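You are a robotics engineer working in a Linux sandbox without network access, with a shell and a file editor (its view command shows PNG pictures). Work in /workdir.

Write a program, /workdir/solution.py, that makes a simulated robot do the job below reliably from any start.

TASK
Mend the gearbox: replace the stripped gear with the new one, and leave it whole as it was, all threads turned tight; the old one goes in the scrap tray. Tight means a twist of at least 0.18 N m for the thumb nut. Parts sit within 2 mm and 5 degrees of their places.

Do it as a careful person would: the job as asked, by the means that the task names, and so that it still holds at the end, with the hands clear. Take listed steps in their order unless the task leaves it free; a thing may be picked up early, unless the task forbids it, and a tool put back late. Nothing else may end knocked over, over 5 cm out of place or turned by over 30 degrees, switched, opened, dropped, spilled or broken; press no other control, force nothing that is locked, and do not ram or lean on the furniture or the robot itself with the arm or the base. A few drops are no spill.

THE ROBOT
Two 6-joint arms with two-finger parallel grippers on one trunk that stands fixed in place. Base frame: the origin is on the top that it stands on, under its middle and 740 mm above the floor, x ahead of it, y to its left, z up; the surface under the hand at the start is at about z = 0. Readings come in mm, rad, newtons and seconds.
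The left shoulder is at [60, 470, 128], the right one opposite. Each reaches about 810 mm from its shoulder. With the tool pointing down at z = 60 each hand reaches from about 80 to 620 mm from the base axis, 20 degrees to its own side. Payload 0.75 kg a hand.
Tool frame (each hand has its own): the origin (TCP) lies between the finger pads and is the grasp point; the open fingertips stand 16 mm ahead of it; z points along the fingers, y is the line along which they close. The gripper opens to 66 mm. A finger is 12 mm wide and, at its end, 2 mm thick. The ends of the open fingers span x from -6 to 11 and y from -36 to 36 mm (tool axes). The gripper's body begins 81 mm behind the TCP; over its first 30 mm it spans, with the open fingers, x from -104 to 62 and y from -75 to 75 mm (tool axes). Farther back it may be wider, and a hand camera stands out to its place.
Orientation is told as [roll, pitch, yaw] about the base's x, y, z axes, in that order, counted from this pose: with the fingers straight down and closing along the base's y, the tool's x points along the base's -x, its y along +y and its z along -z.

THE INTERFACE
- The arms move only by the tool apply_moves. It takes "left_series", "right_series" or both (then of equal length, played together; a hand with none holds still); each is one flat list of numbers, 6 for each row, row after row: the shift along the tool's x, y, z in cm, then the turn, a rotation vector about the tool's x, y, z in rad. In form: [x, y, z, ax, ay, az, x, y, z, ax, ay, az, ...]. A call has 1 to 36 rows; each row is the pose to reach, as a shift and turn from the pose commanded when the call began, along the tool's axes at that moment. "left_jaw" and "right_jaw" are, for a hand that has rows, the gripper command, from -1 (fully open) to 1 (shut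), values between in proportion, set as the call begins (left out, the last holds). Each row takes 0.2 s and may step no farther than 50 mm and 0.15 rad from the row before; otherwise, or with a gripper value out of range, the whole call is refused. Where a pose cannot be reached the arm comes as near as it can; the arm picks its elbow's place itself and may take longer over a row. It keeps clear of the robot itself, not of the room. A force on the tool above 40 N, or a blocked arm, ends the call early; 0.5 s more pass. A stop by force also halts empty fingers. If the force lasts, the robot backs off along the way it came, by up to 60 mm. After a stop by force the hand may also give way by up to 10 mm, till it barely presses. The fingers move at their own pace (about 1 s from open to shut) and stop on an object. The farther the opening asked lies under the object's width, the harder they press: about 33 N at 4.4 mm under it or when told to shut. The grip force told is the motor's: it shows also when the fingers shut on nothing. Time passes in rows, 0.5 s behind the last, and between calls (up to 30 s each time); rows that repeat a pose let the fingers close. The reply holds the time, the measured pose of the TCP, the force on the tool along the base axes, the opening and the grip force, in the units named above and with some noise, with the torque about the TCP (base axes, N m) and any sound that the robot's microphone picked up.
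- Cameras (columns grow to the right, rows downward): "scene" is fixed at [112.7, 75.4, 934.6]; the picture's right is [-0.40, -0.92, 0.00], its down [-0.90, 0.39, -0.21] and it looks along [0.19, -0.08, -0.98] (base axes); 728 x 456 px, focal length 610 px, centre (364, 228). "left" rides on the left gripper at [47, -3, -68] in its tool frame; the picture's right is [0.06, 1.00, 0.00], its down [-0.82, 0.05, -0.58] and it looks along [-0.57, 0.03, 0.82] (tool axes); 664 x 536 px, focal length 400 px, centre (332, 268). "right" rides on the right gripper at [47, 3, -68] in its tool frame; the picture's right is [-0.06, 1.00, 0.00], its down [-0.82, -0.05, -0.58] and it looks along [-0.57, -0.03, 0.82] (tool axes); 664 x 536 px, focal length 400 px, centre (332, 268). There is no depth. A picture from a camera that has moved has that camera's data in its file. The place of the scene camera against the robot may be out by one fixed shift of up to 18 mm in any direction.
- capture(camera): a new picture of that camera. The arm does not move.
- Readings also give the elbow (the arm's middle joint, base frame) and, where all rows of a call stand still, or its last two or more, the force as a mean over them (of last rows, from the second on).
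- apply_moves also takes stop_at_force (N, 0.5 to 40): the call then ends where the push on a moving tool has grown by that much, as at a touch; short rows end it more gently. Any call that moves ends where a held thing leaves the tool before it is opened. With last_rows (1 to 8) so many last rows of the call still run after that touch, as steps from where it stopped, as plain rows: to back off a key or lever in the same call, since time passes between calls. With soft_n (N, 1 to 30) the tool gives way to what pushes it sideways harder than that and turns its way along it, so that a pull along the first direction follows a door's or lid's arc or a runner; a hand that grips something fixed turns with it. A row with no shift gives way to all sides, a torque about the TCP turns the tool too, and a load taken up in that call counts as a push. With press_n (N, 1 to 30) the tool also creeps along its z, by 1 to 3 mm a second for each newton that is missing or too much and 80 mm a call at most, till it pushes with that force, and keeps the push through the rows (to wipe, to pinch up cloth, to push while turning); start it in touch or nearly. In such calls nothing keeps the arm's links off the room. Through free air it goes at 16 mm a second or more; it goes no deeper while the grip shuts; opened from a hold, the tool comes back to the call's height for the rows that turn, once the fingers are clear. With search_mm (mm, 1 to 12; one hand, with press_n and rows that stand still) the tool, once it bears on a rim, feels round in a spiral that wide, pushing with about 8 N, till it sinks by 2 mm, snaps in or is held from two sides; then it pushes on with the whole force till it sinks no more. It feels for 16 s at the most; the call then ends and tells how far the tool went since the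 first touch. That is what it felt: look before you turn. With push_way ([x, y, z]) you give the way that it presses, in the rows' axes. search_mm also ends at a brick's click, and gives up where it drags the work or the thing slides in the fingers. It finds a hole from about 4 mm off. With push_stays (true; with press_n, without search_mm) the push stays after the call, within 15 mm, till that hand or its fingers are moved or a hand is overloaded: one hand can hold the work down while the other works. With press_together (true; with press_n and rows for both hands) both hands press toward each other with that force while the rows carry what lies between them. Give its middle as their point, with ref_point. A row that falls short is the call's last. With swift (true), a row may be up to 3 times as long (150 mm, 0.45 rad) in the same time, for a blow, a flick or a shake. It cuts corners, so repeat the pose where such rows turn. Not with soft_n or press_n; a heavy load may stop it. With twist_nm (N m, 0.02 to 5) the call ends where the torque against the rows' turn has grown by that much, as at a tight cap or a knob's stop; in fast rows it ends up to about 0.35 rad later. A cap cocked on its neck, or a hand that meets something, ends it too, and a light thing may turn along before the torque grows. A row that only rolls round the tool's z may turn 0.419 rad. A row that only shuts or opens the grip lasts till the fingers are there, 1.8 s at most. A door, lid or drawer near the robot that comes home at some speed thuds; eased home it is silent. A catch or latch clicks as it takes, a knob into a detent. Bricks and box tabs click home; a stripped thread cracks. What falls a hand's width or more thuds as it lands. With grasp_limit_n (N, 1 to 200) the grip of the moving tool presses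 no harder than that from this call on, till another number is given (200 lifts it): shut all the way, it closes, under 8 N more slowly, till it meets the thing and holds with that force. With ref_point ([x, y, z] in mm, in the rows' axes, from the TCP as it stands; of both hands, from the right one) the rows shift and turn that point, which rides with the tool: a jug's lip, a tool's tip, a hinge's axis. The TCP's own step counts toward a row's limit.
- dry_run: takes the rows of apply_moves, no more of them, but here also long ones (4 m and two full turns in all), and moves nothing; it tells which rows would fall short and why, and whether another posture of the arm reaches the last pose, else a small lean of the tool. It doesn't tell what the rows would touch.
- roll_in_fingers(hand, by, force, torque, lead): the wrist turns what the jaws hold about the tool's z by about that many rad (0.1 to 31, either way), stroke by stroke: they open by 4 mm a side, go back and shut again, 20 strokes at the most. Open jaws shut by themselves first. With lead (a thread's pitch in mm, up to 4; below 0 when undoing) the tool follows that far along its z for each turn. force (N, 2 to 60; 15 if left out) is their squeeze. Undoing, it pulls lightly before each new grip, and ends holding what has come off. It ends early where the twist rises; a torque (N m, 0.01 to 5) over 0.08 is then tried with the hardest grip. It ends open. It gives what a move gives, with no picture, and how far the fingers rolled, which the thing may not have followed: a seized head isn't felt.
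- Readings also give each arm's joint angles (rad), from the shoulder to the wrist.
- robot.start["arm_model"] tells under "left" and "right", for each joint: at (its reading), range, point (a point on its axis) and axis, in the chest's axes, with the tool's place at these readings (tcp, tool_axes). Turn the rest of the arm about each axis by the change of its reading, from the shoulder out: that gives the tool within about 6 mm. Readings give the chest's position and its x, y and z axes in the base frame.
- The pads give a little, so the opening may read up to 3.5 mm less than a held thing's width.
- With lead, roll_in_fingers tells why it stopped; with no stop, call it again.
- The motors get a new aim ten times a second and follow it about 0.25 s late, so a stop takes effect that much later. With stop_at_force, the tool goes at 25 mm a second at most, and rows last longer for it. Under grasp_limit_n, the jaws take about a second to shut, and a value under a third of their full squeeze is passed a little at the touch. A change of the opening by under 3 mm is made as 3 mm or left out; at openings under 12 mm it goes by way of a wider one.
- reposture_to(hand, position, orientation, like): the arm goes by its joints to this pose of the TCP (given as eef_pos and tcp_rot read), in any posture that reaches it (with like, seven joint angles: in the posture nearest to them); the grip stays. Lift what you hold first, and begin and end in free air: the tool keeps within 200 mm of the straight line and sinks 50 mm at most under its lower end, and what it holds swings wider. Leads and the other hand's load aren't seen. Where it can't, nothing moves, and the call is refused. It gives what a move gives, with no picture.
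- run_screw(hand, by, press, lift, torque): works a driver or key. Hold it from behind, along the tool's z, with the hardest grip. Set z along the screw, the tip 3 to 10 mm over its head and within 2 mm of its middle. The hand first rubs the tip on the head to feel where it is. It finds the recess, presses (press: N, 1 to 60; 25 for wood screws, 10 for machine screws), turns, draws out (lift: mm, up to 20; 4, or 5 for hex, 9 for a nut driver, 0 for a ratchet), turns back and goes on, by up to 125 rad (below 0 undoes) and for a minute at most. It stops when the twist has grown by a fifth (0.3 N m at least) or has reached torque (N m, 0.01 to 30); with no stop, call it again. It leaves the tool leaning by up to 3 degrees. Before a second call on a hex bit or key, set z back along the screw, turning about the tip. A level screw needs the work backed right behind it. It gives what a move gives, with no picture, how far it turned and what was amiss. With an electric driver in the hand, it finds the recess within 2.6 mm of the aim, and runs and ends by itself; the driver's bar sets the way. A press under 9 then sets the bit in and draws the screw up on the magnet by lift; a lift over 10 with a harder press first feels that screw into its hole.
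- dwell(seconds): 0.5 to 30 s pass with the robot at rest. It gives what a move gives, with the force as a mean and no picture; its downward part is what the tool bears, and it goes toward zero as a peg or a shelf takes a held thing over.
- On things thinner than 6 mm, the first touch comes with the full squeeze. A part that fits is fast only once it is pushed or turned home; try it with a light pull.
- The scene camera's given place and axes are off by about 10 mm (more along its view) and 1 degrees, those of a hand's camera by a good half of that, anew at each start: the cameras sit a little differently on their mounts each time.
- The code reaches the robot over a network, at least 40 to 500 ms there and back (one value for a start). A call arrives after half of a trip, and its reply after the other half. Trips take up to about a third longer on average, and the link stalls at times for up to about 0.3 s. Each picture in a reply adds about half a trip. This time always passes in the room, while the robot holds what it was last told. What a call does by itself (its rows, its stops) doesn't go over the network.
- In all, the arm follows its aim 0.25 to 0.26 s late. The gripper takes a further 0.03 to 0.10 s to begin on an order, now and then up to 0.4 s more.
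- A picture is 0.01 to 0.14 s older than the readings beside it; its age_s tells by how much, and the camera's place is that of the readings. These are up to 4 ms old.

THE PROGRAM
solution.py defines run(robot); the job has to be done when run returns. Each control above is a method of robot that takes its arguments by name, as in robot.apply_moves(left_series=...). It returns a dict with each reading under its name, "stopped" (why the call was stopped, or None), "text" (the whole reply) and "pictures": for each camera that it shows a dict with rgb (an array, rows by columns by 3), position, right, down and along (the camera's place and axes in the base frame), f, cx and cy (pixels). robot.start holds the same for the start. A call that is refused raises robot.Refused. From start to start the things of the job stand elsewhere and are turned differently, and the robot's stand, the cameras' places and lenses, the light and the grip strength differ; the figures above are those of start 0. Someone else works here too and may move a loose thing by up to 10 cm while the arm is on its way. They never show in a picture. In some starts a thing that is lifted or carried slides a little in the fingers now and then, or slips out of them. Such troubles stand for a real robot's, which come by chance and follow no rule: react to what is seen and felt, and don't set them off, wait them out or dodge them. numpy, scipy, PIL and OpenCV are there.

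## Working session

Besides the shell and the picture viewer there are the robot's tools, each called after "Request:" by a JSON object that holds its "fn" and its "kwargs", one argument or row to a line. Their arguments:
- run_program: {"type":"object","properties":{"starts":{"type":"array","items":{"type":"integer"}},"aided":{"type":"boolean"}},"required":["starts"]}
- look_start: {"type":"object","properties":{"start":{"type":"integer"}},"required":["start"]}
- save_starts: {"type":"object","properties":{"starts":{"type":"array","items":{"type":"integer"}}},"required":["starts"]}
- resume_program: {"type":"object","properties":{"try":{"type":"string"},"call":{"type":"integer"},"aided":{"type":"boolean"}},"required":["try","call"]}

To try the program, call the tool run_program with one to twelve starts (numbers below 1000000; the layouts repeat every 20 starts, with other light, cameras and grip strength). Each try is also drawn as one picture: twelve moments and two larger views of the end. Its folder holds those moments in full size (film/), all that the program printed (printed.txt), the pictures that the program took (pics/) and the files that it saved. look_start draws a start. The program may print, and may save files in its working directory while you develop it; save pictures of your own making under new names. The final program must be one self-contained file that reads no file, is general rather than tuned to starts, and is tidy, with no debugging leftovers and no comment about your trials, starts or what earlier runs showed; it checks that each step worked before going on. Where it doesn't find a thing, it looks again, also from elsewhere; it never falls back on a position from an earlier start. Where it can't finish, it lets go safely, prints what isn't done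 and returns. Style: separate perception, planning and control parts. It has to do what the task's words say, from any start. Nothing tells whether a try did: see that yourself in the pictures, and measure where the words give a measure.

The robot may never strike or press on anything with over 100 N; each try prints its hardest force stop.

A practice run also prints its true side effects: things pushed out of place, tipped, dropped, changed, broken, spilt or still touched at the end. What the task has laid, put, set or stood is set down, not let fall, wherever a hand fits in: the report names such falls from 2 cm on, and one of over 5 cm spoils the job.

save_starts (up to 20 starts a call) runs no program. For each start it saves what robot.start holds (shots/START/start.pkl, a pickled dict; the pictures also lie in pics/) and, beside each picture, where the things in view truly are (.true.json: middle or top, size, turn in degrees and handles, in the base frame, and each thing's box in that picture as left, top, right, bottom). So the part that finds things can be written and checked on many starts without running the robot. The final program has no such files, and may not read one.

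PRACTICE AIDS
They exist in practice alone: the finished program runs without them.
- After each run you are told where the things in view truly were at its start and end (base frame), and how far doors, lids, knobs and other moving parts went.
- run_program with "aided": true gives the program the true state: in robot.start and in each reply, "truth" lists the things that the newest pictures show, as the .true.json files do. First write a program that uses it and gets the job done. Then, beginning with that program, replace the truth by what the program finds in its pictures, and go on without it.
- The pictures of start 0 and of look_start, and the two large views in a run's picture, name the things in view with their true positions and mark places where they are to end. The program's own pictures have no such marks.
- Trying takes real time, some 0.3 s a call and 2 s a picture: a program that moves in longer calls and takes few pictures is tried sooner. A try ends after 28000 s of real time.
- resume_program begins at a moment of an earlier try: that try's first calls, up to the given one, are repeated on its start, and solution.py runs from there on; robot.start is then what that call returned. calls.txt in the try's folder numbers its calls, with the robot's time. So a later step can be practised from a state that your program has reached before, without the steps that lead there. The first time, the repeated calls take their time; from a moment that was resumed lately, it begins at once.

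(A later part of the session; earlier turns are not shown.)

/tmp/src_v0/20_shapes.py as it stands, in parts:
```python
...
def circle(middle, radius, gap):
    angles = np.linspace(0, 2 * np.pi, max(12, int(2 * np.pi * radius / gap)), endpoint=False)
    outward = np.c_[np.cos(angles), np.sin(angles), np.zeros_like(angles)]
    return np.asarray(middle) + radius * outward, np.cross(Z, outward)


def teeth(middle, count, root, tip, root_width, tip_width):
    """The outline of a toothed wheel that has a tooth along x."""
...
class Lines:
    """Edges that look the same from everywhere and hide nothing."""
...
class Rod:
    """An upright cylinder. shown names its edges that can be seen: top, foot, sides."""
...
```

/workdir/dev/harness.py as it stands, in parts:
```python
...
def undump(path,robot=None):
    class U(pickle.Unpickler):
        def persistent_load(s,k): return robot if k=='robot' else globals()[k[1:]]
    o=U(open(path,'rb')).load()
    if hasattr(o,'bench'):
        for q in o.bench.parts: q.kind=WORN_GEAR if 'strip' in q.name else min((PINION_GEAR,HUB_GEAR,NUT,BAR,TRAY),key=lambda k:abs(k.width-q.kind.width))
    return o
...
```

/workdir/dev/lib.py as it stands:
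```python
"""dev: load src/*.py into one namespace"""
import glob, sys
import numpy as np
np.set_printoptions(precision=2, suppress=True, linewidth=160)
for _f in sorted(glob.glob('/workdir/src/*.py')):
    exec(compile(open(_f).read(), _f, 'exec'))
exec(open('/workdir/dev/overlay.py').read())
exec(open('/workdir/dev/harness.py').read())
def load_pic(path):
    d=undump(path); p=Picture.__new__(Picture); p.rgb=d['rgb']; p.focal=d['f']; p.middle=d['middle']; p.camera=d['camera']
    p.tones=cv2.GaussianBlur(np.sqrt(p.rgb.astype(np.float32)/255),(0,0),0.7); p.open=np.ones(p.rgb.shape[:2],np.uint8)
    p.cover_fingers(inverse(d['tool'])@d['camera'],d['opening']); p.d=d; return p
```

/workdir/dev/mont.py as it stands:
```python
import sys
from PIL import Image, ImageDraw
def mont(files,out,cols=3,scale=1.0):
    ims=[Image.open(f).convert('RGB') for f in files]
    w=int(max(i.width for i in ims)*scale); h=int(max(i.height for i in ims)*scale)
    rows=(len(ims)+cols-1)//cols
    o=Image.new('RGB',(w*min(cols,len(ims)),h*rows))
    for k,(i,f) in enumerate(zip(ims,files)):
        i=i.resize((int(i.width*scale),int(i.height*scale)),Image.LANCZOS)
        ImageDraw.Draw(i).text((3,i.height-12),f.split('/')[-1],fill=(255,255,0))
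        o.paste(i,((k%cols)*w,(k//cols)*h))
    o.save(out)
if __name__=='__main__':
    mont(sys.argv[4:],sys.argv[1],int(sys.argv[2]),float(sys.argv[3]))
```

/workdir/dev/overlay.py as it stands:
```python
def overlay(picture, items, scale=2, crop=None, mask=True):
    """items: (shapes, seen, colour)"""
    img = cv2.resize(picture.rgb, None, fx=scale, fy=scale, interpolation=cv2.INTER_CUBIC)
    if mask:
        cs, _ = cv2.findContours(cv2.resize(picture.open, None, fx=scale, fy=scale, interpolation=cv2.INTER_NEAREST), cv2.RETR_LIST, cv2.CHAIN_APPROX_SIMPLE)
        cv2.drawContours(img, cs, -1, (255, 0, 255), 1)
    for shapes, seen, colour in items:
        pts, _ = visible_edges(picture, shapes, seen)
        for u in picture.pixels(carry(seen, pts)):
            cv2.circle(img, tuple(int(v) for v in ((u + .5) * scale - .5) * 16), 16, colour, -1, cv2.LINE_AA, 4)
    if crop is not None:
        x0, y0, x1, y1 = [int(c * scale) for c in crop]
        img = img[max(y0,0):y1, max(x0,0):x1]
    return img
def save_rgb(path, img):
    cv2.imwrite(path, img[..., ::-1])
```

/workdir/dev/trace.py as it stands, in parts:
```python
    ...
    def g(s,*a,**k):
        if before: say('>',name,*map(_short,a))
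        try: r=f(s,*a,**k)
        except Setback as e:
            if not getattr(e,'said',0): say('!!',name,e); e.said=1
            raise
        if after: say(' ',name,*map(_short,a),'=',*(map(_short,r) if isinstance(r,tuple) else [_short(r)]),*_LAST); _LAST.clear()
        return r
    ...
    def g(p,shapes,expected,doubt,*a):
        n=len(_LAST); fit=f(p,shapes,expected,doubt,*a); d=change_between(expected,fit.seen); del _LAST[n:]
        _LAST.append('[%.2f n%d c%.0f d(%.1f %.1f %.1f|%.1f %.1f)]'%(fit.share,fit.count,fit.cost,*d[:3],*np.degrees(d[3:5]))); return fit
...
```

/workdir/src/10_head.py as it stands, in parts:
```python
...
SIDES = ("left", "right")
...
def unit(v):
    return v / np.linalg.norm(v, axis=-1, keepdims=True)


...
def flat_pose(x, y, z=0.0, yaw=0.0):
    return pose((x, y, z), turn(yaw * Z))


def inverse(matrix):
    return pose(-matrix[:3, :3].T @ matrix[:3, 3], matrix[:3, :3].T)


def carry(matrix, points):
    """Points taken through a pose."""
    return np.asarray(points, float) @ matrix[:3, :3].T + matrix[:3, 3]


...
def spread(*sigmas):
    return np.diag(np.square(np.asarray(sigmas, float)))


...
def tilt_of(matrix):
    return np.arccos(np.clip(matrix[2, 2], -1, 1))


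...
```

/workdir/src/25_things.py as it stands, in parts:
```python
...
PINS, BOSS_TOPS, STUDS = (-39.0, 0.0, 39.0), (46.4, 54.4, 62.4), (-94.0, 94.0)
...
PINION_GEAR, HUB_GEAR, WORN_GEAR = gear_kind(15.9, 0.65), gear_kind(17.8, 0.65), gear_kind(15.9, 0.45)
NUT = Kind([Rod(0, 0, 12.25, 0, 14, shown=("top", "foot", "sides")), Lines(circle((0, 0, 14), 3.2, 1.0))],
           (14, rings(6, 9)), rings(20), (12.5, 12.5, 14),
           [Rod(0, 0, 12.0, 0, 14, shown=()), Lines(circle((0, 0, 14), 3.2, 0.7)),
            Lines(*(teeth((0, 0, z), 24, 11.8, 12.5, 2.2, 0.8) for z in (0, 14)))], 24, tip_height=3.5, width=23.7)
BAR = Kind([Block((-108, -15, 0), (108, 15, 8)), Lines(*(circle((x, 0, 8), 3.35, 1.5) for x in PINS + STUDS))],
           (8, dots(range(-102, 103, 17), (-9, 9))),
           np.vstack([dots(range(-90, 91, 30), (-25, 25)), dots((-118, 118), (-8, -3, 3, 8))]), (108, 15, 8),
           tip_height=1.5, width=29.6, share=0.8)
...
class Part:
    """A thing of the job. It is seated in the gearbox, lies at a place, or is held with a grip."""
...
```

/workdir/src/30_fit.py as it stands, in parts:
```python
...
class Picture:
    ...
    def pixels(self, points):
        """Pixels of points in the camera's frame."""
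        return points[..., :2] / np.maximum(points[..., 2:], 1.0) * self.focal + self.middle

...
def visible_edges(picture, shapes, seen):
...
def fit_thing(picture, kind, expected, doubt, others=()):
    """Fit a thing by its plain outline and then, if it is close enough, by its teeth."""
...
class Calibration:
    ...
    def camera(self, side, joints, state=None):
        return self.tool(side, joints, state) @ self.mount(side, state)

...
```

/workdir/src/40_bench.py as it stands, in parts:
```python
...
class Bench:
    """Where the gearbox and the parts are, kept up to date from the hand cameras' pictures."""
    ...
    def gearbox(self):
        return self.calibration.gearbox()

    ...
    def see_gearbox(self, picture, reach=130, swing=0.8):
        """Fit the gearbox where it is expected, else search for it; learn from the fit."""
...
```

```bash
cd /workdir; cat > dev/tr.sh <<'E'
#!/bin/sh
# dev/tr.sh run from-pattern lines
sed -n "/$2/,\$p" /workdir/runs/$1/trace.txt | sed 's/  */ /g; s/see_gearbox = True/GB/; s/fit_part //; s/stretch/s/' | cut -c1-${4:-150} | head -${3:-30}
E
chmod +x dev/tr.sh; dev/tr.sh 029_start101 "STEP 11" 24; dev/tr.sh 029_start115 "STEP 11" 75 400
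```

```text
#527 t942 == STEP 11 put_in left nut CK
#527 t942 choose_grasp left nut = left [ 0. 0. 19.5] None
#527 t942 > pick_up left nut left [ 0. 0. 19.5]
#530 t949 left nut [256.8 263.2 9.8] = [256.9 262.2 11.4] [0.91 n112 c2 d(-0.6 1.0 1.6|4.4 1.7)]
#532 t952 left nut [256.9 262.2 11.4] = [257.7 259.4 7.4] [0.84 n174 c4 d(-1.0 2.1 -4.3|2.5 0.5)]
#534 t956 settle 1 0.67 s 271
#538 t962 left nut [258.2 259.2 125.9] = [258.3 257.9 124.9] [0.72 n126 c9 d(-0.4 1.0 -1.2|-1.5 -2.8)]
#538 t962 > fit_on left nut
#541 t966 left nut [286.8 158.3 121.6] = [286.8 158.3 121.1] [0.76 n128 c3 d(0.0 -0.1 -0.4|-1.0 -1.7)]
#541 t966 GB [0.88 n378 c1 d(0.5 -0.8 -0.2|-0.1 -0.1)]
#544 t971 settle 2 0.61 s 417
#545 t971 left nut [287.5 157.6 108.8] = [287.5 157.9 108.8] [0.80 n128 c1 d(0.1 -0.2 0.0|-0.7 -0.5)]
#545 t971 GB [0.86 n377 c1 d(0.0 -0.2 -0.1|-0.0 -0.0)]
#551 t980 settle 6 0.91 s 415
#553 t982 left nut [287.8 156.4 101.3] = [287.7 156.6 101.5] [0.76 n126 c0 d(0.2 -0.2 0.2|-0.3 -0.2)]
#553 t982 GB [0.85 n374 c1 d(0.3 0.1 -0.1|0.0 0.0)]
#554 t985 > let_go left nut
#556 t987 > screw_down left nut
#559 t991 GB [0.94 n130 c1 d(-1.1 0.1 0.0|-0.0 -0.0)]
#559 t991 left nut [287.2 158.3 99. ] = None [0.23 n172 c8 d(3.5 0.4 -3.7|-0.0 0.1)]
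#559 t991 !! regrip the left nut cannot be made out on its stud
#559 t991 > recover
#561 t996 choose_grasp left nut = left [ 0. 0. 19.5] None
#564 t1005 GB [0.93 n448 c1 d(0.6 0.4 -0.1|0.0 -0.1)]
#492 t845 == STEP 11 put_in left nut CK
#492 t845 choose_grasp left nut = left [ 0. 0. 19.5] None
#492 t845 > pick_up left nut left [ 0. 0. 19.5]
#496 t857 left nut [330.5 130.1 10.6] = [330.7 128.9 11.2] [0.96 n89 c3 d(-1.0 -0.8 0.5|-3.8 3.8)]
#498 t859 left nut [330.7 128.9 11.2] = [331.4 128.4 10.1] [0.91 n170 c0 d(0.0 -0.7 -1.2|0.9 -1.2)]
#500 t863 settle 1 0.59 s 427
#504 t869 left nut [330.4 129. 118.7] = [330.8 128.1 117. ] [0.83 n132 c4 d(-0.5 -0.7 -1.8|0.2 -0.2)]
#504 t869 > fit_on left nut
#508 t875 left nut [428.4 93.6 119.1] = [428.2 93.4 118.7] [0.86 n133 c0 d(-0.2 -0.2 -0.4|-0.1 -0.2)]
#508 t875 GB [0.92 n372 c3 d(-0.7 -0.1 -0.2|-0.2 0.1)]
#510 t878 settle 1 0.82 s 565
#511 t878 left nut [430.7 95.3 108.7] = [430.7 95.2 108.6] [0.84 n133 c0 d(0.0 -0.1 -0.1|-0.2 -0.1)]
#511 t878 GB [0.91 n344 c1 d(0.1 -0.2 -0.0|-0.1 -0.0)]
#512 t880 settle 1 0.43 s 566
#514 t882 left nut [431.5 94.3 102.3] = [431.5 94.3 102.3] [0.83 n133 c0 d(-0.0 -0.0 -0.0|-0.1 -0.1)]
#514 t882 GB [0.91 n324 c1 d(0.1 0.0 -0.1|-0.1 -0.0)]
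#519 t889 settle 3 0.95 s 567
#520 t889 left nut [430.6 93.9 107.9] = [430.6 93.9 107.9] [0.84 n133 c0 d(0.0 -0.0 -0.0|-0.1 -0.1)]
#520 t889 GB [0.91 n346 c3 d(-0.2 -0.4 0.0|-0.1 0.0)]
#526 t897 settle 6 1.19 s 567
#528 t899 left nut [432.1 93.5 104.6] = [432.1 93.5 104.5] [0.82 n133 c0 d(-0.0 -0.0 -0.1|-0.1 -0.2)]
#528 t899 GB [0.92 n329 c1 d(0.3 0.0 -0.0|-0.0 -0.0)]
#532 t905 settle 2 0.73 s 568
#533 t905 left nut [430.5 93.7 108.5] = [430.6 93.8 108.6] [0.84 n134 c0 d(0.1 0.0 0.1|-0.1 0.1)]
#533 t905 GB [0.91 n349 c0 d(-0.1 -0.0 0.0|-0.0 0.0)]
#539 t913 settle 6 0.58 s 568
#541 t915 left nut [431.4 94. 102.2] = [431.4 94. 102.3] [0.83 n134 c0 d(0.0 0.0 0.0|0.0 -0.1)]
#541 t915 GB [0.90 n326 c1 d(-0.0 -0.3 -0.1|-0.1 -0.0)]
#543 t918 settle 0 0.65 s 568
#544 t918 left nut [430.1 93.6 109.5] = [430.1 93.6 109.5] [0.85 n134 c0 d(0.0 -0.1 -0.0|-0.0 0.1)]
#544 t918 GB [0.92 n350 c0 d(0.0 -0.1 -0.0|-0.0 -0.0)]
#550 t926 settle 6 0.81 s 568
#552 t929 left nut [431.1 92.8 102.2] = [431.1 92.8 102.2] [0.84 n134 c0 d(0.0 0.0 0.0|0.0 -0.1)]
#552 t929 GB [0.91 n324 c1 d(0.0 -0.2 -0.2|-0.0 0.0)]
#554 t932 settle 0 0.63 s 567
#555 t932 left nut [430.7 95.1 109.1] = [430.7 95.1 109.1] [0.84 n134 c0 d(-0.1 -0.0 -0.0|-0.1 -0.0)]
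#555 t932 GB [0.92 n343 c1 d(-0.1 0.2 -0.1|0.0 0.0)]
#559 t937 settle 4 0.46 s 568
#561 t939 left nut [431.2 94.1 102.9] = [431.3 94. 102.9] [0.85 n133 c0 d(0.1 -0.1 0.0|-0.2 -0.0)]
#561 t939 GB [0.91 n328 c2 d(0.2 -0.1 0.2|-0.1 -0.0)]
#564 t944 settle 1 0.96 s 570
#565 t944 left nut [431.9 93.6 107.5] = [431.8 93.6 107.4] [0.85 n134 c0 d(-0.1 0.0 -0.1|0.1 0.1)]
#565 t944 GB [0.90 n344 c1 d(-0.1 -0.0 -0.1|-0.1 0.0)]
#568 t948 settle 3 0.31 s 569
#570 t950 left nut [431.9 93.4 102.9] = [431.9 93.5 103. ] [0.84 n132 c0 d(-0.0 0.1 0.1|0.2 0.5)]
#570 t950 GB [0.91 n327 c1 d(-0.1 -0.4 -0.2|-0.1 -0.0)]
#572 t954 settle 0 0.90 s 566
#573 t954 left nut [430.7 95.3 109.1] = [430.6 95.3 108.9] [0.84 n132 c0 d(-0.1 -0.0 -0.1|0.1 -0.2)]
#573 t954 GB [0.92 n339 c1 d(0.1 0.1 0.1|-0.0 -0.0)]
#579 t962 settle 6 0.57 s 566
#581 t964 left nut [430.8 94.2 102.2] = [430.8 94.2 102.3] [0.84 n133 c0 d(0.0 0.0 0.1|-0.0 -0.1)]
#581 t964 GB [0.91 n326 c1 d(-0.1 0.0 -0.2|-0.0 0.0)]
#587 t972 settle 4 0.85 s 569
#588 t972 left nut [431.4 92.8 107.6] = [431.4 92.8 107.6] [0.85 n132 c0 d(-0.0 -0.0 -0.0|-0.1 0.1)]
#588 t972 GB [0.91 n345 c1 d(-0.3 -0.1 -0.1|-0.0 0.1)]
#589 t974 settle 1 0.39 s 569
#591 t976 left nut [432.1 92. 102.1] = [432.2 92.1 102.2] [0.84 n133 c0 d(0.1 -0.0 0.1|0.1 -0.1)]
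#591 t976 GB [0.91 n325 c1 d(0.1 0.2 -0.1|-0.0 -0.0)]
#594 t980 settle 1 0.55 s 566
#595 t980 left nut [430.2 95.7 109. ] = [430.1 95.7 109. ] [0.85 n132 c0 d(-0.1 0.0 -0.0|0.0 0.1)]
#595 t980 GB [0.92 n345 c1 d(0.1 -0.3 0.1|-0.0 -0.0)]
#601 t988 settle 6 0.62 s 566
#603 t990 left nut [432.1 94.8 102.6] = [432.1 94.8 102.6] [0.83 n132 c0 d(-0.0 0.0 -0.0|0.0 -0.0)]
#603 t990 GB [0.91 n328 c0 d(-0.2 0.1 -0.0|-0.0 0.0)]
#608 t997 settle 3 0.88 s 566
#609 t997 left nut [429.7 93.2 109.9] = [429.8 93.2 109.9] [0.84 n132 c0 d(0.1 -0.0 0.0|-0.1 -0.1)]
#609 t997 GB [0.93 n346 c1 d(0.1 -0.2 0.0|-0.0 -0.0)]
#615 t1005 settle 6 1.42 s 567
#617 t1007 left nut [429.9 92.4 99.8] = [430. 92.4 99.8] [0.84 n133 c0 d(0.1 -0.1 0.0|0.1 0.1)]
#617 t1007 GB [0.91 n325 c1 d(-0.1 -0.2 -0.1|-0.1 0.0)]
#618 t1009 > let_go left nut
#620 t1011 > screw_down left nut
#623 t1015 GB [0.89 n112 c2 d(0.0 -1.1 0.3|-0.2 -0.1)]
#623 t1015 left nut [431. 94.7 99. ] = [430.5 95. 98.9] [0.81 n170 c0 d(0.0 -0.6 -0.1|0.2 -0.1)]
#629 t1023 settle 6 1.31 s 560
```

```bash
cd /workdir; cat > dev/pt.py <<'E'
"""dev: pt.py run name n1 n2 ... : truth against belief, in the gearbox's frame"""
exec(open('/workdir/dev/lib.py').read())
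run,name=sys.argv[1:3]; lo,hi=map(int,sys.argv[3:5])
for n in range(lo,hi+1):
    f='runs/%s/p_%03d.pkl'%(run,n)
    if not os.path.exists(f): continue
    p=undump(f); T=[t for t in p['truth'] if t['name']==name]; bar=[t for t in p['truth'] if t['name']=='gearbox housing']
    held=[q for q in p['parts'] if q[3] is not None]
    o=''
    if held: w=inverse(p['box'])@p['tool']@held[0][3]; o='belief %s tilt %s'%(w[:3,3],np.degrees(w[:2,2]).round(1))
    print(n,o,'tool',carry(inverse(p['box']),p['tool'][:3,3]).round(1),[(t['centre'],t.get('tilt')) for t in T])
E
python3 dev/pt.py 029_start101 "thumb nut" 540 565; python3 dev/pt.py 029_start115 "thumb nut" 508 623; python3 - <<'E'
import pickle,json,glob
exec(open('/workdir/dev/lib.py').read())
p=undump('runs/029_start101/p_553.pkl'); print([t for t in p['truth'] if t['name']=='thumb nut'])
E
sed -n '/^#551/,/^#559/p' runs/029_start101/replies.txt | cut -c1-330; python3 dev/mont.py /tmp/m.png 2 1 runs/029_start101/i_{545,553,559}.jpg runs/029_start115/i_541.jpg
```

```text
541 belief [-94.31  -0.65 121.55] tilt [0.3 0.1] tool [-96.4  -0.5 142.7] [([285.0, 159.0, 133.0], 7), ([267.0, -130.0, 17.0], 0)]
545 belief [-93.95   0.46 108.77] tilt [-0.2  0.2] tool [-96.9   0.4 130.3] [([286.0, 159.0, 120.0], 5), ([267.0, -130.0, 17.0], 0)]
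553 belief [-92.68   0.58 101.27] tilt [-0.  -0.3] tool [-95.7   0.3 122.7] [([285.0, 158.0, 112.0], 4), ([267.0, -130.0, 17.0], 0)]
559  tool [-95.1   0.4 123.5] [([279.0, 188.0, 17.0], 180), ([267.0, -130.0, 17.0], 0)]
564  tool [-92.5  -0.  175. ] [([279.0, 188.0, 17.0], 180), ([267.0, -130.0, 17.0], 0)]
508 belief [-92.58  -1.57 119.1 ] tilt [0.2 0.5] tool [-93.7  -1.6 140.1] [([425.0, 92.0, 128.0], 6), ([274.0, -166.0, 17.0], 0)]
511 belief [-94.53  -0.62 108.67] tilt [-0.   0.3] tool [-96.   -0.6 130.1] [([428.0, 94.0, 119.0], 5), ([274.0, -166.0, 17.0], 0)]
514 belief [-94.04   0.5  102.32] tilt [-0.1  0. ] tool [-95.6   0.5 123.8] [([429.0, 94.0, 112.0], 5), ([274.0, -166.0, 17.0], 0)]
520 belief [-93.39  -0.18 107.86] tilt [-0.1  0.3] tool [-95.   -0.  129.4] [([428.0, 93.0, 118.0], 5), ([274.0, -166.0, 17.0], 0)]
528 belief [-93.64   1.46 104.62] tilt [-0.1 -0.3] tool [-95.2   1.4 126.2] [([429.0, 93.0, 115.0], 5), ([274.0, -166.0, 17.0], 0)]
533 belief [-93.36  -0.11 108.46] tilt [0.  0.2] tool [-95.    0.1 130.1] [([428.0, 93.0, 118.0], 5), ([274.0, -166.0, 17.0], 0)]
541 belief [-93.9    0.53 102.24] tilt [-0.2 -0.3] tool [-95.5   0.5 123.8] [([429.0, 93.0, 112.0], 5), ([274.0, -166.0, 17.0], 0)]
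544 belief [-92.95  -0.42 109.54] tilt [-0.2 -0.2] tool [-94.6  -0.4 131. ] [([428.0, 93.0, 119.0], 5), ([274.0, -166.0, 17.0], 0)]
552 belief [-92.6    0.89 102.2 ] tilt [ 0.1 -0.4] tool [-94.1   0.8 123.7] [([428.0, 92.0, 112.0], 6), ([274.0, -166.0, 17.0], 0)]
555 belief [-94.58  -0.4  109.12] tilt [0.1 0. ] tool [-96.   -0.4 130.6] [([428.0, 94.0, 119.0], 6), ([274.0, -166.0, 17.0], 0)]
561 belief [-93.81   0.4  102.88] tilt [-0.2 -0.2] tool [-95.4   0.4 124.4] [([429.0, 94.0, 112.0], 5), ([274.0, -166.0, 17.0], 0)]
565 belief [-93.82   1.23 107.5 ] tilt [-0.1  0. ] tool [-95.4   1.3 129. ] [([429.0, 93.0, 117.0], 6), ([274.0, -166.0, 17.0], 0)]
570 belief [-93.65   1.25 102.93] tilt [-0.2 -0. ] tool [-95.3   1.3 124.5] [([430.0, 93.0, 113.0], 5), ([274.0, -166.0, 17.0], 0)]
573 belief [-94.72  -0.44 109.05] tilt [-0.1 -0.2] tool [-96.2  -0.5 130.6] [([428.0, 95.0, 119.0], 6), ([274.0, -166.0, 17.0], 0)]
581 belief [-93.77   0.08 102.21] tilt [-0.  -0.3] tool [-95.3   0.  123.8] [([428.0, 93.0, 112.0], 5), ([274.0, -166.0, 17.0], 0)]
588 belief [-92.76   1.17 107.6 ] tilt [0. 0.] tool [-94.3   1.3 129.2] [([429.0, 92.0, 117.0], 5), ([274.0, -166.0, 17.0], 0)]
591 belief [-92.3    2.19 102.07] tilt [-0.3 -0.5] tool [-93.9   2.1 123.6] [([429.0, 91.0, 112.0], 5), ([274.0, -166.0, 17.0], 0)]
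595 belief [-94.77  -1.31 109.01] tilt [-0.4 -0.3] tool [-96.4  -1.4 130.5] [([428.0, 95.0, 119.0], 5), ([274.0, -166.0, 17.0], 0)]
603 belief [-94.8    0.83 102.59] tilt [-0.3 -0.5] tool [-96.4   0.7 124.1] [([429.0, 94.0, 112.0], 5), ([274.0, -166.0, 17.0], 0)]
609 belief [-92.23  -0.79 109.89] tilt [ 0.1 -0.2] tool [-93.7  -0.8 131.5] [([427.0, 92.0, 120.0], 5), ([274.0, -166.0, 17.0], 0)]
617 belief [-91.58  -0.24  99.79] tilt [-0.3 -0.2] tool [-93.2  -0.2 121.3] [([427.0, 92.0, 110.0], 5), ([274.0, -166.0, 17.0], 0)]
623  tool [-91.9   1.  121.4] [([427.0, 92.0, 106.0], 0), ([274.0, -166.0, 17.0], 0)]
[{'name': 'thumb nut', 'centre': [285.0, 158.0, 112.0], 'size': [25.0, 25.0, 14.0], 'yaw': -129.0, 'tilt': 4, 'foot_top_z': [104.0, 120.0]}, {'name': 'thumb nut', 'centre': [267.0, -130.0, 17.0], 'size': [25.0, 25.0, 14.0], 'yaw': -80.0, 'tilt': 0, 'foot_top_z': [10.0, 24.0]}]
#551 apply_moves {'left_series': '3 rows last [-0.42346, 0.12658, -0.76202, -0.01177, -0.02326, 0.00012]'}
   t: 980.0 | eef_pos: [282.3, 158.9, 132.2] | tcp_rot: [-0.021, -0.112, -1.37] | wrist_force: [0.6, 0.1, -3.2] | mean force: [0.28, -0.61, -2.56] | ft_torque: [0.03, -0.01, 0.02] | gripper_width: 23.6 | grasp_force: 33.4 | joint angles: [0.915, 0.065, 0.0, 1.82, 0.073, 1.168, -0.483]
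#552 apply_moves {'left_series': '9 rows last [0.66177, 0.03533, 2.05032, 0.01262, 0.01928, -0.00137]'}
   t: 982.5 | eef_pos: [283.8, 157.5, 123.9] | tcp_rot: [-0.013, -0.12, -1.372] | wrist_force: [0.0, -0.1, 2.7] | ft_torque: [0.03, 0.01, 0.03] | gripper_width: 23.6 | grasp_force: 33.1 | joint angles: [0.915, 0.073, 0.0, 1.841, 0.073, 1.127, -0.487]
#553 capture {'camera': 'left'}
#554 apply_moves {'left_series': '3 rows last [-0.01634, 0.03611, 0.27818, 0.00083, -0.00597, -0.00081]'}
   t: 984.7 | eef_pos: [284.1, 157.2, 123.6] | tcp_rot: [-0.014, -0.136, -1.372] | wrist_force: [0.5, -0.6, 10.7] | ft_torque: [0.13, 0.04, 0.0] | gripper_width: 23.6 | grasp_force: 33.2 | joint angles: [0.911, 0.066, 0.0, 1.85, 0.082, 1.112, -0.494]
#555 apply_moves {'left_series': '1 rows last [-0.56394, -0.01167, -1.10302, -0.01213, -0.02452, 0.00382]'}
   t: 985.7 | eef_pos: [283.4, 157.7, 123.9] | tcp_rot: [-0.018, -0.132, -1.37] | wrist_force: [-0.9, 1.2, -1.6] | ft_torque: [0.0, -0.06, -0.01] | gripper_width: 23.6 | grasp_force: 33.1 | joint angles: [0.911, 0.066, 0.0, 1.85, 0.082, 1.117, -0.494]
#556 apply_moves {'left_series': '3 rows last [0.0, 0.0, 0.0, 0.0, 0.0, 0.0]', 'left_jaw': -0.20303030303030312}
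   t: 987.4 | eef_pos: [283.6, 157.3, 124.3] | tcp_rot: [-0.018, -0.135, -1.37] | wrist_force: [1.8, -1.7, -0.8] | mean force: [0.17, -0.2, -1.21] | ft_torque: [0.04, 0.06, 0.02] | gripper_width: 39.4 | grasp_force: 0.0 | joint angles: [0.911, 0.066, 0.0, 1.85, 0.084, 1.115, -0.494] | heard: thud
#557 apply_moves {'left_series': '9 rows last [0.0, 0.0, 0.0, 0.0, 0.0, 2.88867]'}
   t: 990.2 | eef_pos: [284.2, 156.6, 124.8] | tcp_rot: [0.049, 0.131, 2.014] | wrist_force: [-1.2, -0.3, -1.4] | ft_torque: [-0.02, -0.02, -0.08] | gripper_width: 39.4 | grasp_force: 0.1 | joint angles: [0.911, 0.066, 0.0, 1.848, 0.084, 1.11, 2.889]
#558 apply_moves {'left_series': '1 rows last [0.0, 0.0, 0.0, 0.0, 0.0, 0.0]'}
   t: 991.1 | eef_pos: [284.3, 156.6, 124.9] | tcp_rot: [0.049, 0.131, 2.017] | wrist_force: [-0.5, 0.2, -0.5] | mean force: [-0.12, 0.6, -1.15] | ft_torque: [0.02, 0.05, -0.04] | gripper_width: 39.4 | grasp_force: 0.0 | joint angles: [0.911, 0.065, 0.0, 1.848, 0.084, 1.11, 2.892]
#559 capture {'camera': 'left'}
```

View /tmp/m.png

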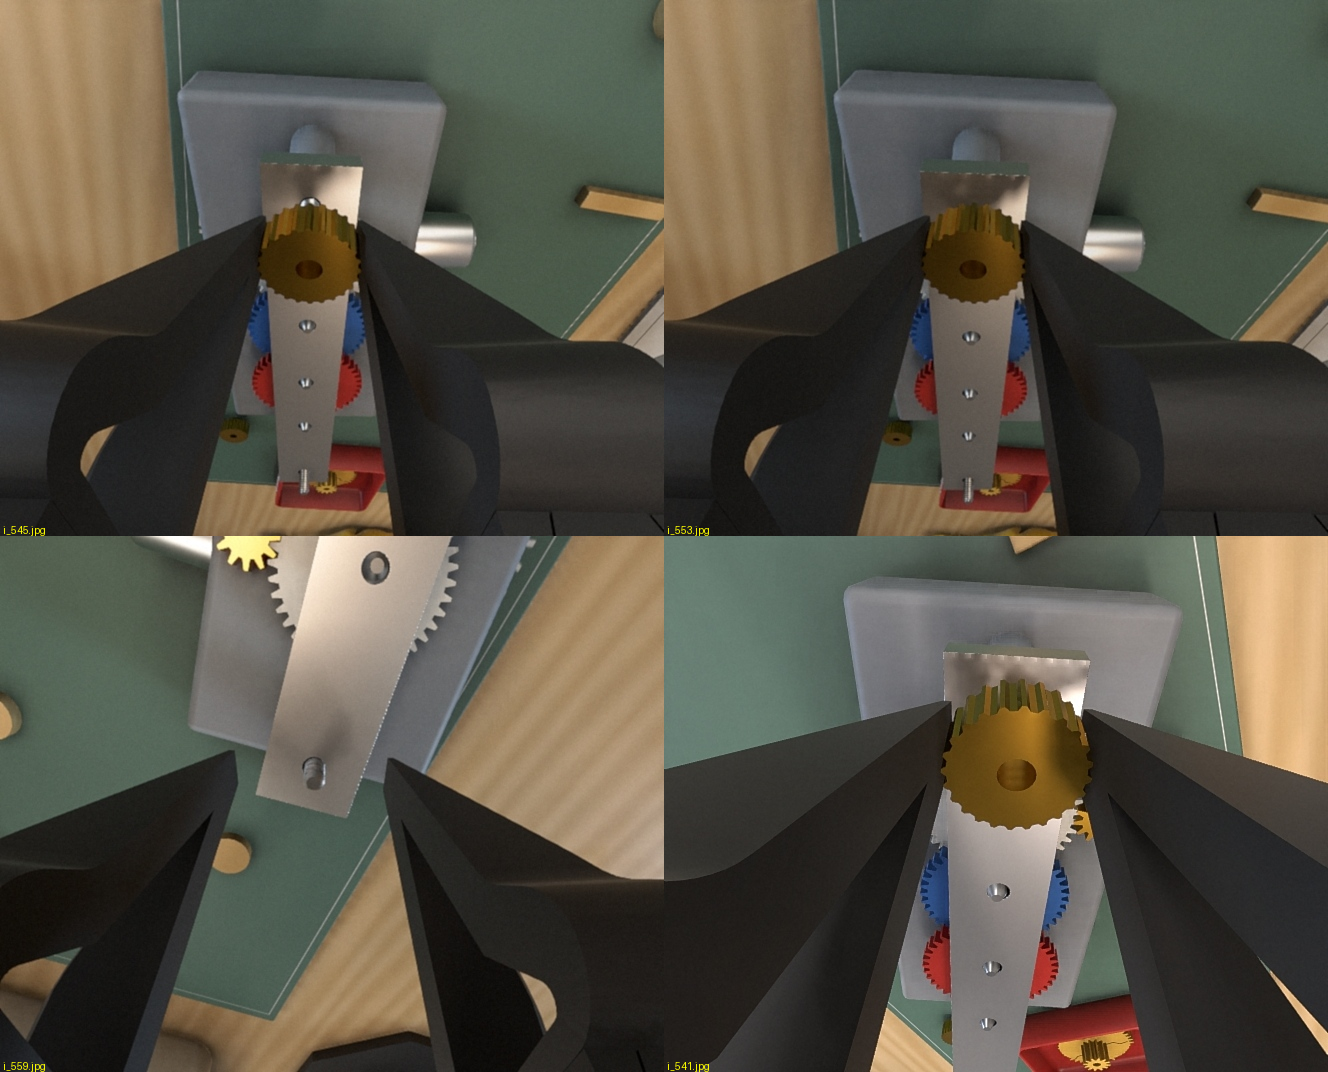

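```bash
cd /workdir; cat dev/overlay.py; python3 - <<'E'
p='dev/lib.py'; s=open(p).read()
s=s.replace("p.rgb=d['rgb'];","p.rgb=d['rgb'] if 'rgb' in d else np.ascontiguousarray(cv2.imread(path.replace('/p_','/i_').replace('.pkl','.jpg'))[...,::-1]); p.side,p.joints=d.get('side'),d.get('joints');")
open(p,'w').write(s)
E
cat > dev/n1.py <<'E'
exec(open('/workdir/dev/lib.py').read())
def crop(p,seen,shapes,half=60,k=6):
    c=p.pixels(carry(seen,[[0,0,7]]))[0].round().astype(int); x0,y0=c-half
    im=cv2.resize(np.ascontiguousarray(p.rgb[y0:y0+2*half,x0:x0+2*half,::-1]),None,fx=k,fy=k,interpolation=cv2.INTER_CUBIC)
    im=np.clip(im*1.4,0,255).astype(np.uint8)
    pts,_=visible_edges(p,shapes,seen)
    for u in (p.pixels(carry(seen,pts))-(x0,y0)+.5)*k: cv2.circle(im,tuple(u.astype(int)),1,(255,255,0),-1)
    return im
if __name__=='__main__':
  ims=[]
  for run,n in (('029_start101',532),('029_start115',498)):
    p=load_pic('runs/%s/p_%03d.pkl'%(run,n)); w=[q for q in p.d['parts'] if q[0]=='left nut'][0][2]; w=flat_pose(*w[:2,3],10)
    for sig in ((3,3,3,.002,.002,.03),(3,3,3,.1,.1,.03)):
        f=fit_thing(p,NUT,inverse(p.camera)@w,spread(*sig)); g=p.camera@f.seen; print(run,g[:3,3],np.degrees(tilt_of(g)),f.share,np.sqrt(np.diag(f.doubt))); ims.append(crop(p,f.seen,NUT.detail,65,5))
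  cv2.imwrite('/tmp/m.png',np.vstack([np.hstack(ims[:2]),np.hstack(ims[2:])]))
E
python3 dev/n1.py
```

```text
def overlay(picture, items, scale=2, crop=None, mask=True):
    """items: (shapes, seen, colour)"""
    img = cv2.resize(picture.rgb, None, fx=scale, fy=scale, interpolation=cv2.INTER_CUBIC)
    if mask:
        cs, _ = cv2.findContours(cv2.resize(picture.open, None, fx=scale, fy=scale, interpolation=cv2.INTER_NEAREST), cv2.RETR_LIST, cv2.CHAIN_APPROX_SIMPLE)
        cv2.drawContours(img, cs, -1, (255, 0, 255), 1)
    for shapes, seen, colour in items:
        pts, _ = visible_edges(picture, shapes, seen)
        for u in picture.pixels(carry(seen, pts)):
            cv2.circle(img, tuple(int(v) for v in ((u + .5) * scale - .5) * 16), 16, colour, -1, cv2.LINE_AA, 4)
    if crop is not None:
        x0, y0, x1, y1 = [int(c * scale) for c in crop]
        img = img[max(y0,0):y1, max(x0,0):x1]
    return img
def save_rgb(path, img):
    cv2.imwrite(path, img[..., ::-1])
029_start101 [255.5  263.58  11.08] 0.01093790948939631 0.7960379850294623 [0.2  0.37 0.62 0.   0.   0.01]
029_start101 [257.9  259.28   7.1 ] 9.263123138491101 0.8531609567027428 [0.21 0.31 0.68 0.01 0.01 0.01]
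029_start115 [330.53 130.26  11.5 ] 0.015952687545623356 0.8447840536501002 [0.09 0.18 0.37 0.   0.   0.01]
029_start115 [331.12 128.09   9.76] 6.033419938033602 0.9240533320108713 [0.14 0.17 0.38 0.01 0.01 0.01]
```

View /tmp/m.png

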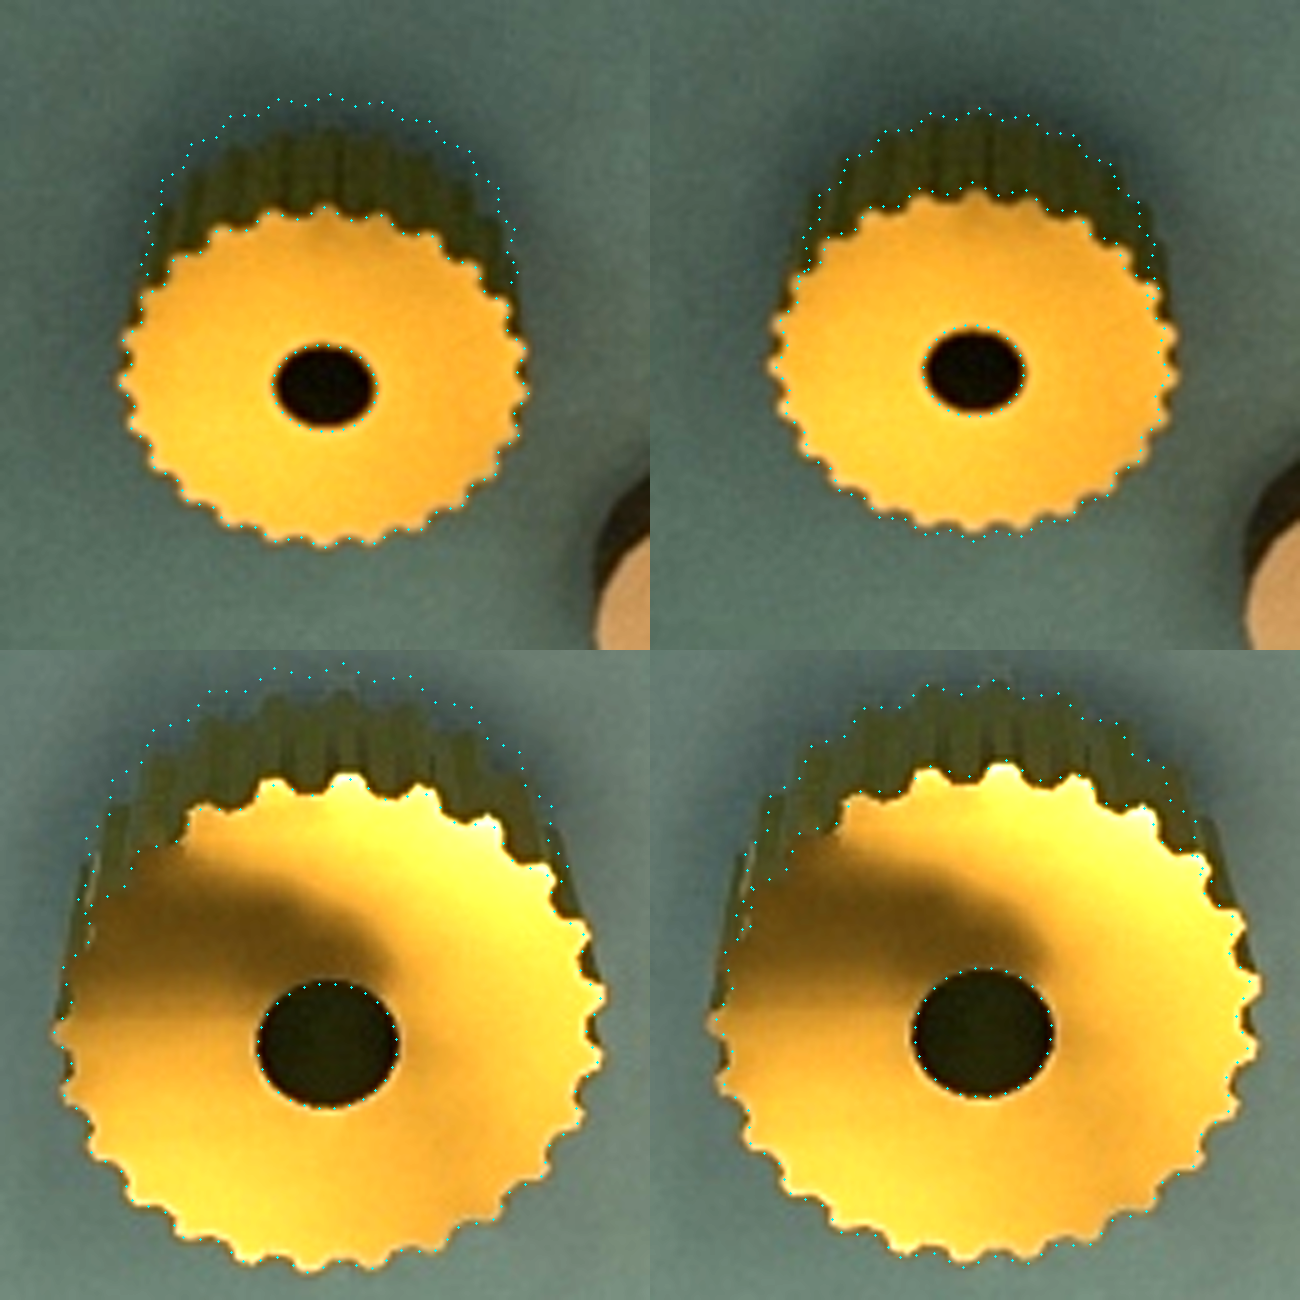

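```bash
cd /workdir; cat > dev/n2.py <<'E'
exec(open('/workdir/dev/n1.py').read().split("if __name__")[0])
import re
cases=[]
for run in sorted(glob.glob('runs/029_start1*')):
    for l in open(run+'/trace.txt'):
        m=re.match(r'#(\d+) t\d+ +fit_part +(left nut|right nut) \[ *(\S+) +(\S+) +(\S+) *\]',l)
        if m and 8<float(m[5])<13:
            p=load_pic('%s/p_%03d.pkl'%(run,int(m[1]))); w=flat_pose(float(m[3]),float(m[4]),10)
            if np.linalg.norm(p.camera[:3,3]-w[:3,3])<150: cases.append((p,w))
print(len(cases))
for low in (1.5,2,2.5,3,3.5,4):
    K=copy(NUT); K.detail=[Rod(0,0,12,low,14,shown=()),Lines(circle((0,0,14),3.2,.7)),Lines(*(teeth((0,0,z),24,11.8,12.5,2.2,.8) for z in (low,14)))]; K.shapes=[Rod(0,0,12.25,low,14,shown=('top','foot','sides')),Lines(circle((0,0,14),3.2,1.))]
    R=[]
    for p,w in cases:
        f=fit_thing(p,K,inverse(p.camera)@w,spread(2,2,2,.05,.05,.03)); g=p.camera@f.seen; d=unit((w[:3,3]-p.camera[:3,3])*(1,1,0)); R.append((f.share,np.degrees(g[:3,2]@d),g[2,3]))
    print(low,np.mean(R,0),np.std(R,0))
E
python3 dev/n2.py
```

```text
18
1.5 [ 0.93 -3.81  9.66] [0.03 0.78 1.  ]
2 [ 0.94 -3.44  9.84] [0.03 0.74 0.9 ]
2.5 [ 0.95 -2.98 10.04] [0.02 0.69 0.78]
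3 [ 0.95 -2.48 10.25] [0.03 0.69 0.68]
3.5 [ 0.96 -2.07 10.46] [0.02 0.74 0.62]
4 [ 0.96 -1.59 10.7 ] [0.03 0.72 0.57]
```

```bash
cd /workdir; sed -i 's/for low in (1.5,2,2.5,3,3.5,4)/for low in (4.5,5,5.5,6,6.5)/' dev/n2.py; cat >> dev/n2.py <<'E'
ims=[]
for p,w in cases[1:13:2]:
    K.detail[2]=Lines(*(teeth((0,0,z),24,11.8,12.5,2.2,.8) for z in (5,14))); K.detail[0]=Rod(0,0,12,5,14,shown=())
    f=fit_thing(p,K,inverse(p.camera)@w,spread(2,2,2,.002,.002,.03)); im=crop(p,f.seen,K.detail,70,3); ims.append(cv2.resize(im,(420,420)))
cv2.imwrite('/tmp/m.png',np.vstack([np.hstack(ims[:3]),np.hstack(ims[3:])]))
E
python3 dev/n2.py
```

```text
18
4.5 [ 0.96 -1.22 10.92] [0.03 0.77 0.53]
5 [ 0.96 -0.76 11.17] [0.02 0.72 0.51]
5.5 [ 0.96 -0.41 11.37] [0.02 0.71 0.53]
6 [ 0.95 -0.22 11.58] [0.02 0.66 0.57]
6.5 [ 0.94 -0.61 11.47] [0.02 1.51 0.74]
```

View /tmp/m.png

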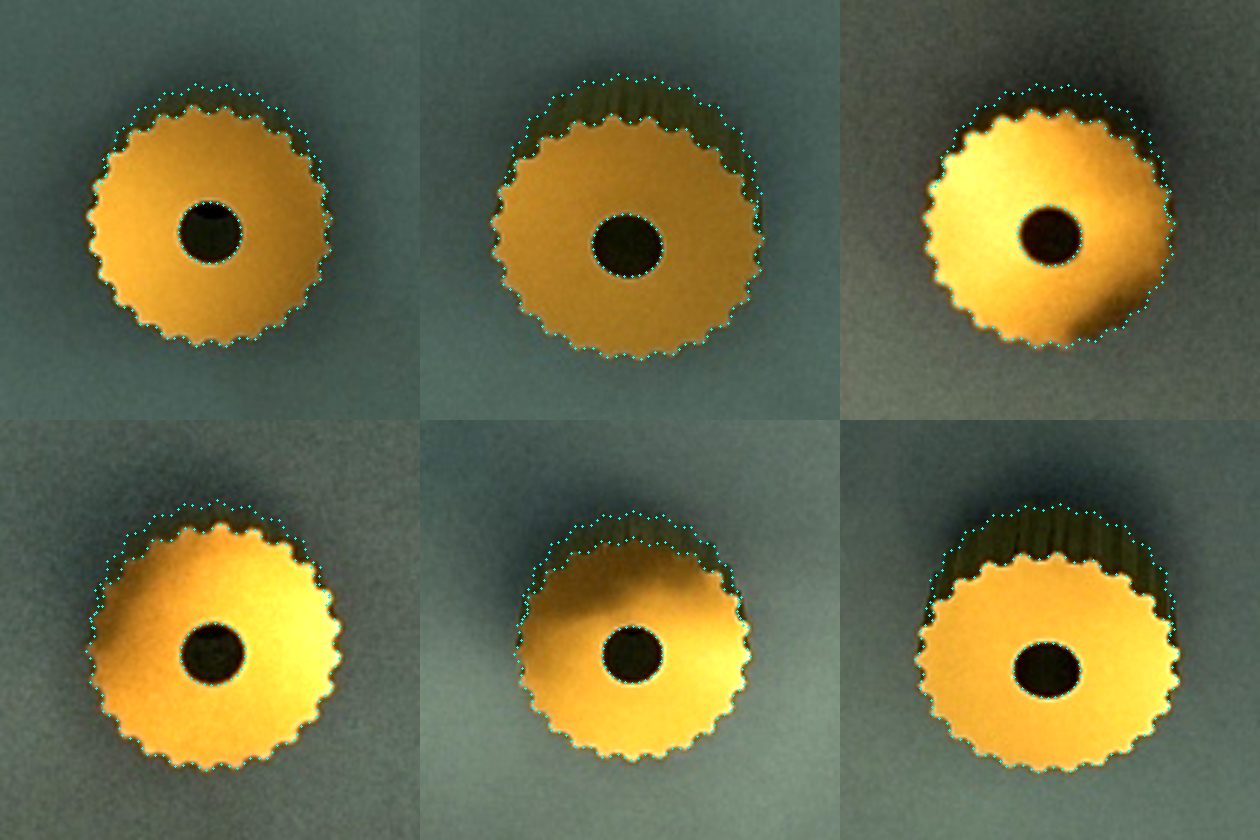

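```bash
cd /workdir; cat > dev/n3.py <<'E'
exec(open('/workdir/dev/n1.py').read().split("if __name__")[0])
import re
cases=[]
for run in sorted(glob.glob('runs/02[89]_start1*')):
    L=open(run+'/trace.txt').read().split('\n')
    for i,l in enumerate(L):
        if '> unscrew' in l:
            side=l.split()[-2]; n=int(L[i+1].split()[0][1:]); p=load_pic('%s/p_%03d.pkl'%(run,n)); cal=p.d['cal']
            b=Bench.__new__(Bench); b.calibration=cal; b.parts=[]; 
            b.parts=[Part('bar',BAR,'grey',flat_pose(0,0,85),True)]+[Part('n',NUT,'brass',flat_pose(x,0,93),True) for x in STUDS]+[Part('g',PINION_GEAR,'red',flat_pose(x,0,z),True) for x,z in zip(PINS,(47,55,63))]
            b.see_gearbox(p); cases.append((p,b.gearbox@flat_pose(STUDS[SIDES.index(side)],0,93)))
print(len(cases))
for low,k in ((4,1),(5,1),(5,1.008),(6,1.008),(5,1.016)):
    K=copy(NUT); K.detail=[Rod(0,0,12,low,14,shown=()),Lines(circle((0,0,14),3.2,.7)),Lines(*(teeth((0,0,z),24,11.8*k,12.5*k,2.2,.8) for z in (low,14)))]; K.shapes=[Rod(0,0,12.25,low,14,shown=('top','foot','sides')),Lines(circle((0,0,14),3.2,1.))]
    for lean in (.003,.05):
      R=[]
      for p,w in cases:
        f=fit_thing(p,K,inverse(p.camera)@w,spread(2,2,2,lean,lean,.03)); g=p.camera@f.seen; d=unit((w[:3,3]-p.camera[:3,3])*(1,1,0)); e=g[:3,3]-w[:3,3]; R.append((f.share,np.degrees(g[:3,2]@d),e@d,e@np.cross(Z,d),e[2]))
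      print(low,k,lean,np.mean(R,0),np.std(R,0))
E
python3 dev/n3.py; dev/tr.sh 029_start111 "STEP 3" 22;  sed -n '/^#2[34][0-9]/,+1p' runs/029_start111/replies.txt | grep -n -i -B1 "thud\|left the\|slip\|stopped" | cut -c1-600 | head -8
```

```text
20
4 1 0.003 [ 0.95  0.03  0.18 -0.   -0.4 ] [0.02 0.02 0.25 0.11 0.48]
4 1 0.05 [ 0.95  0.68 -0.03  0.01 -0.26] [0.02 0.45 0.17 0.14 0.4 ]
5 1 0.003 [ 0.94  0.06 -0.15  0.   -0.03] [0.03 0.02 0.32 0.11 0.54]
5 1 0.05 [ 0.95  1.57 -0.69  0.03  0.34] [0.02 0.5  0.19 0.11 0.4 ]
5 1.008 0.003 [ 0.93  0.06  0.18  0.   -0.54] [0.03 0.02 0.32 0.11 0.56]
5 1.008 0.05 [ 0.95  1.66 -0.39  0.03 -0.14] [0.02 0.49 0.18 0.11 0.41]
6 1.008 0.003 [ 0.89  0.05  0.13  0.   -0.49] [0.03 0.01 0.47 0.12 0.7 ]
6 1.008 0.05 [ 0.92  1.92 -0.63  0.02  0.1 ] [0.03 0.41 0.29 0.14 0.54]
5 1.016 0.003 [ 0.93  0.06  0.51  0.   -1.05] [0.03 0.02 0.34 0.11 0.59]
5 1.016 0.05 [ 0.95  1.75 -0.09  0.02 -0.64] [0.02 0.46 0.17 0.12 0.43]
#230 t470 == STEP 3 take_out bar CK
#230 t470 choose_grasp bar None = right [ 0. 0. 17.5] None
#230 t470 > pick_up bar right [ 0. 0. 17.5]
#233 t476 GB [0.97 n306 c0 d(-0.4 0.8 0.1|0.0 0.0)]
#235 t479 GB [0.97 n294 c3 d(-0.3 -0.3 0.2|0.0 -0.0)]
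#236 t481 settle 0 0.43 s 521
#239 t487 !! pick_up the part slipped out of the fingers
#239 t487 > recover
#242 t491 > find bar
#244 t494 bar [282.8 113.6 10. ] = None [0.29 n138 c4 d(3.2 3.8 -1.2|-0.1 0.3)]
#244 t494 find_lying bar 200.00 = False
#246 t499 bar [200.3 -41.4 10. ] = [201.9 -37.7 8.2] [0.83 n85 c5 d(-3.5 1.9 -1.8|-0.1 -0.7)]
#246 t499 find_lying bar 200.00 = True
#246 t499 choose_grasp bar None = right [ 0. 0. 17.5] None
#246 t499 > pick_up bar right [ 0. 0. 17.5]
#249 t506 bar [201.9 -37.7 8.2] = None [0.71 n87 c1 d(0.5 -1.8 1.0|0.1 1.1)]
#249 t506 find_lying bar 140 = False
#249 t506 !! pick_up the bar is not where it was
#249 t506 > recover
#251 t510 > find bar
#253 t512 find_lying bar 200.00 = False
#255 t517 find_lying bar 200.00 = False
15-#239 apply_moves {'right_series': '12 rows last [0.32047, 0.06287, -4.42071, 0.00068, -0.00707, 0.00147]'}
16:   t: 486.9 | eef_pos: [252.6, -33.3, 126.5] | tcp_rot: [0.014, 0.064, 1.562] | wrist_force: [-0.2, -0.7, -2.0] | ft_torque: [0.01, 0.01, 0.0] | gripper_width: 0.0 | grasp_force: 23.1 | joint angles: [1.161, 0.487, 0.0, 1.216, -0.012, 1.504, -0.401] | stopped in row 7 (right hand): the held thing left the tool; the commanded pose is now the measured one
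```

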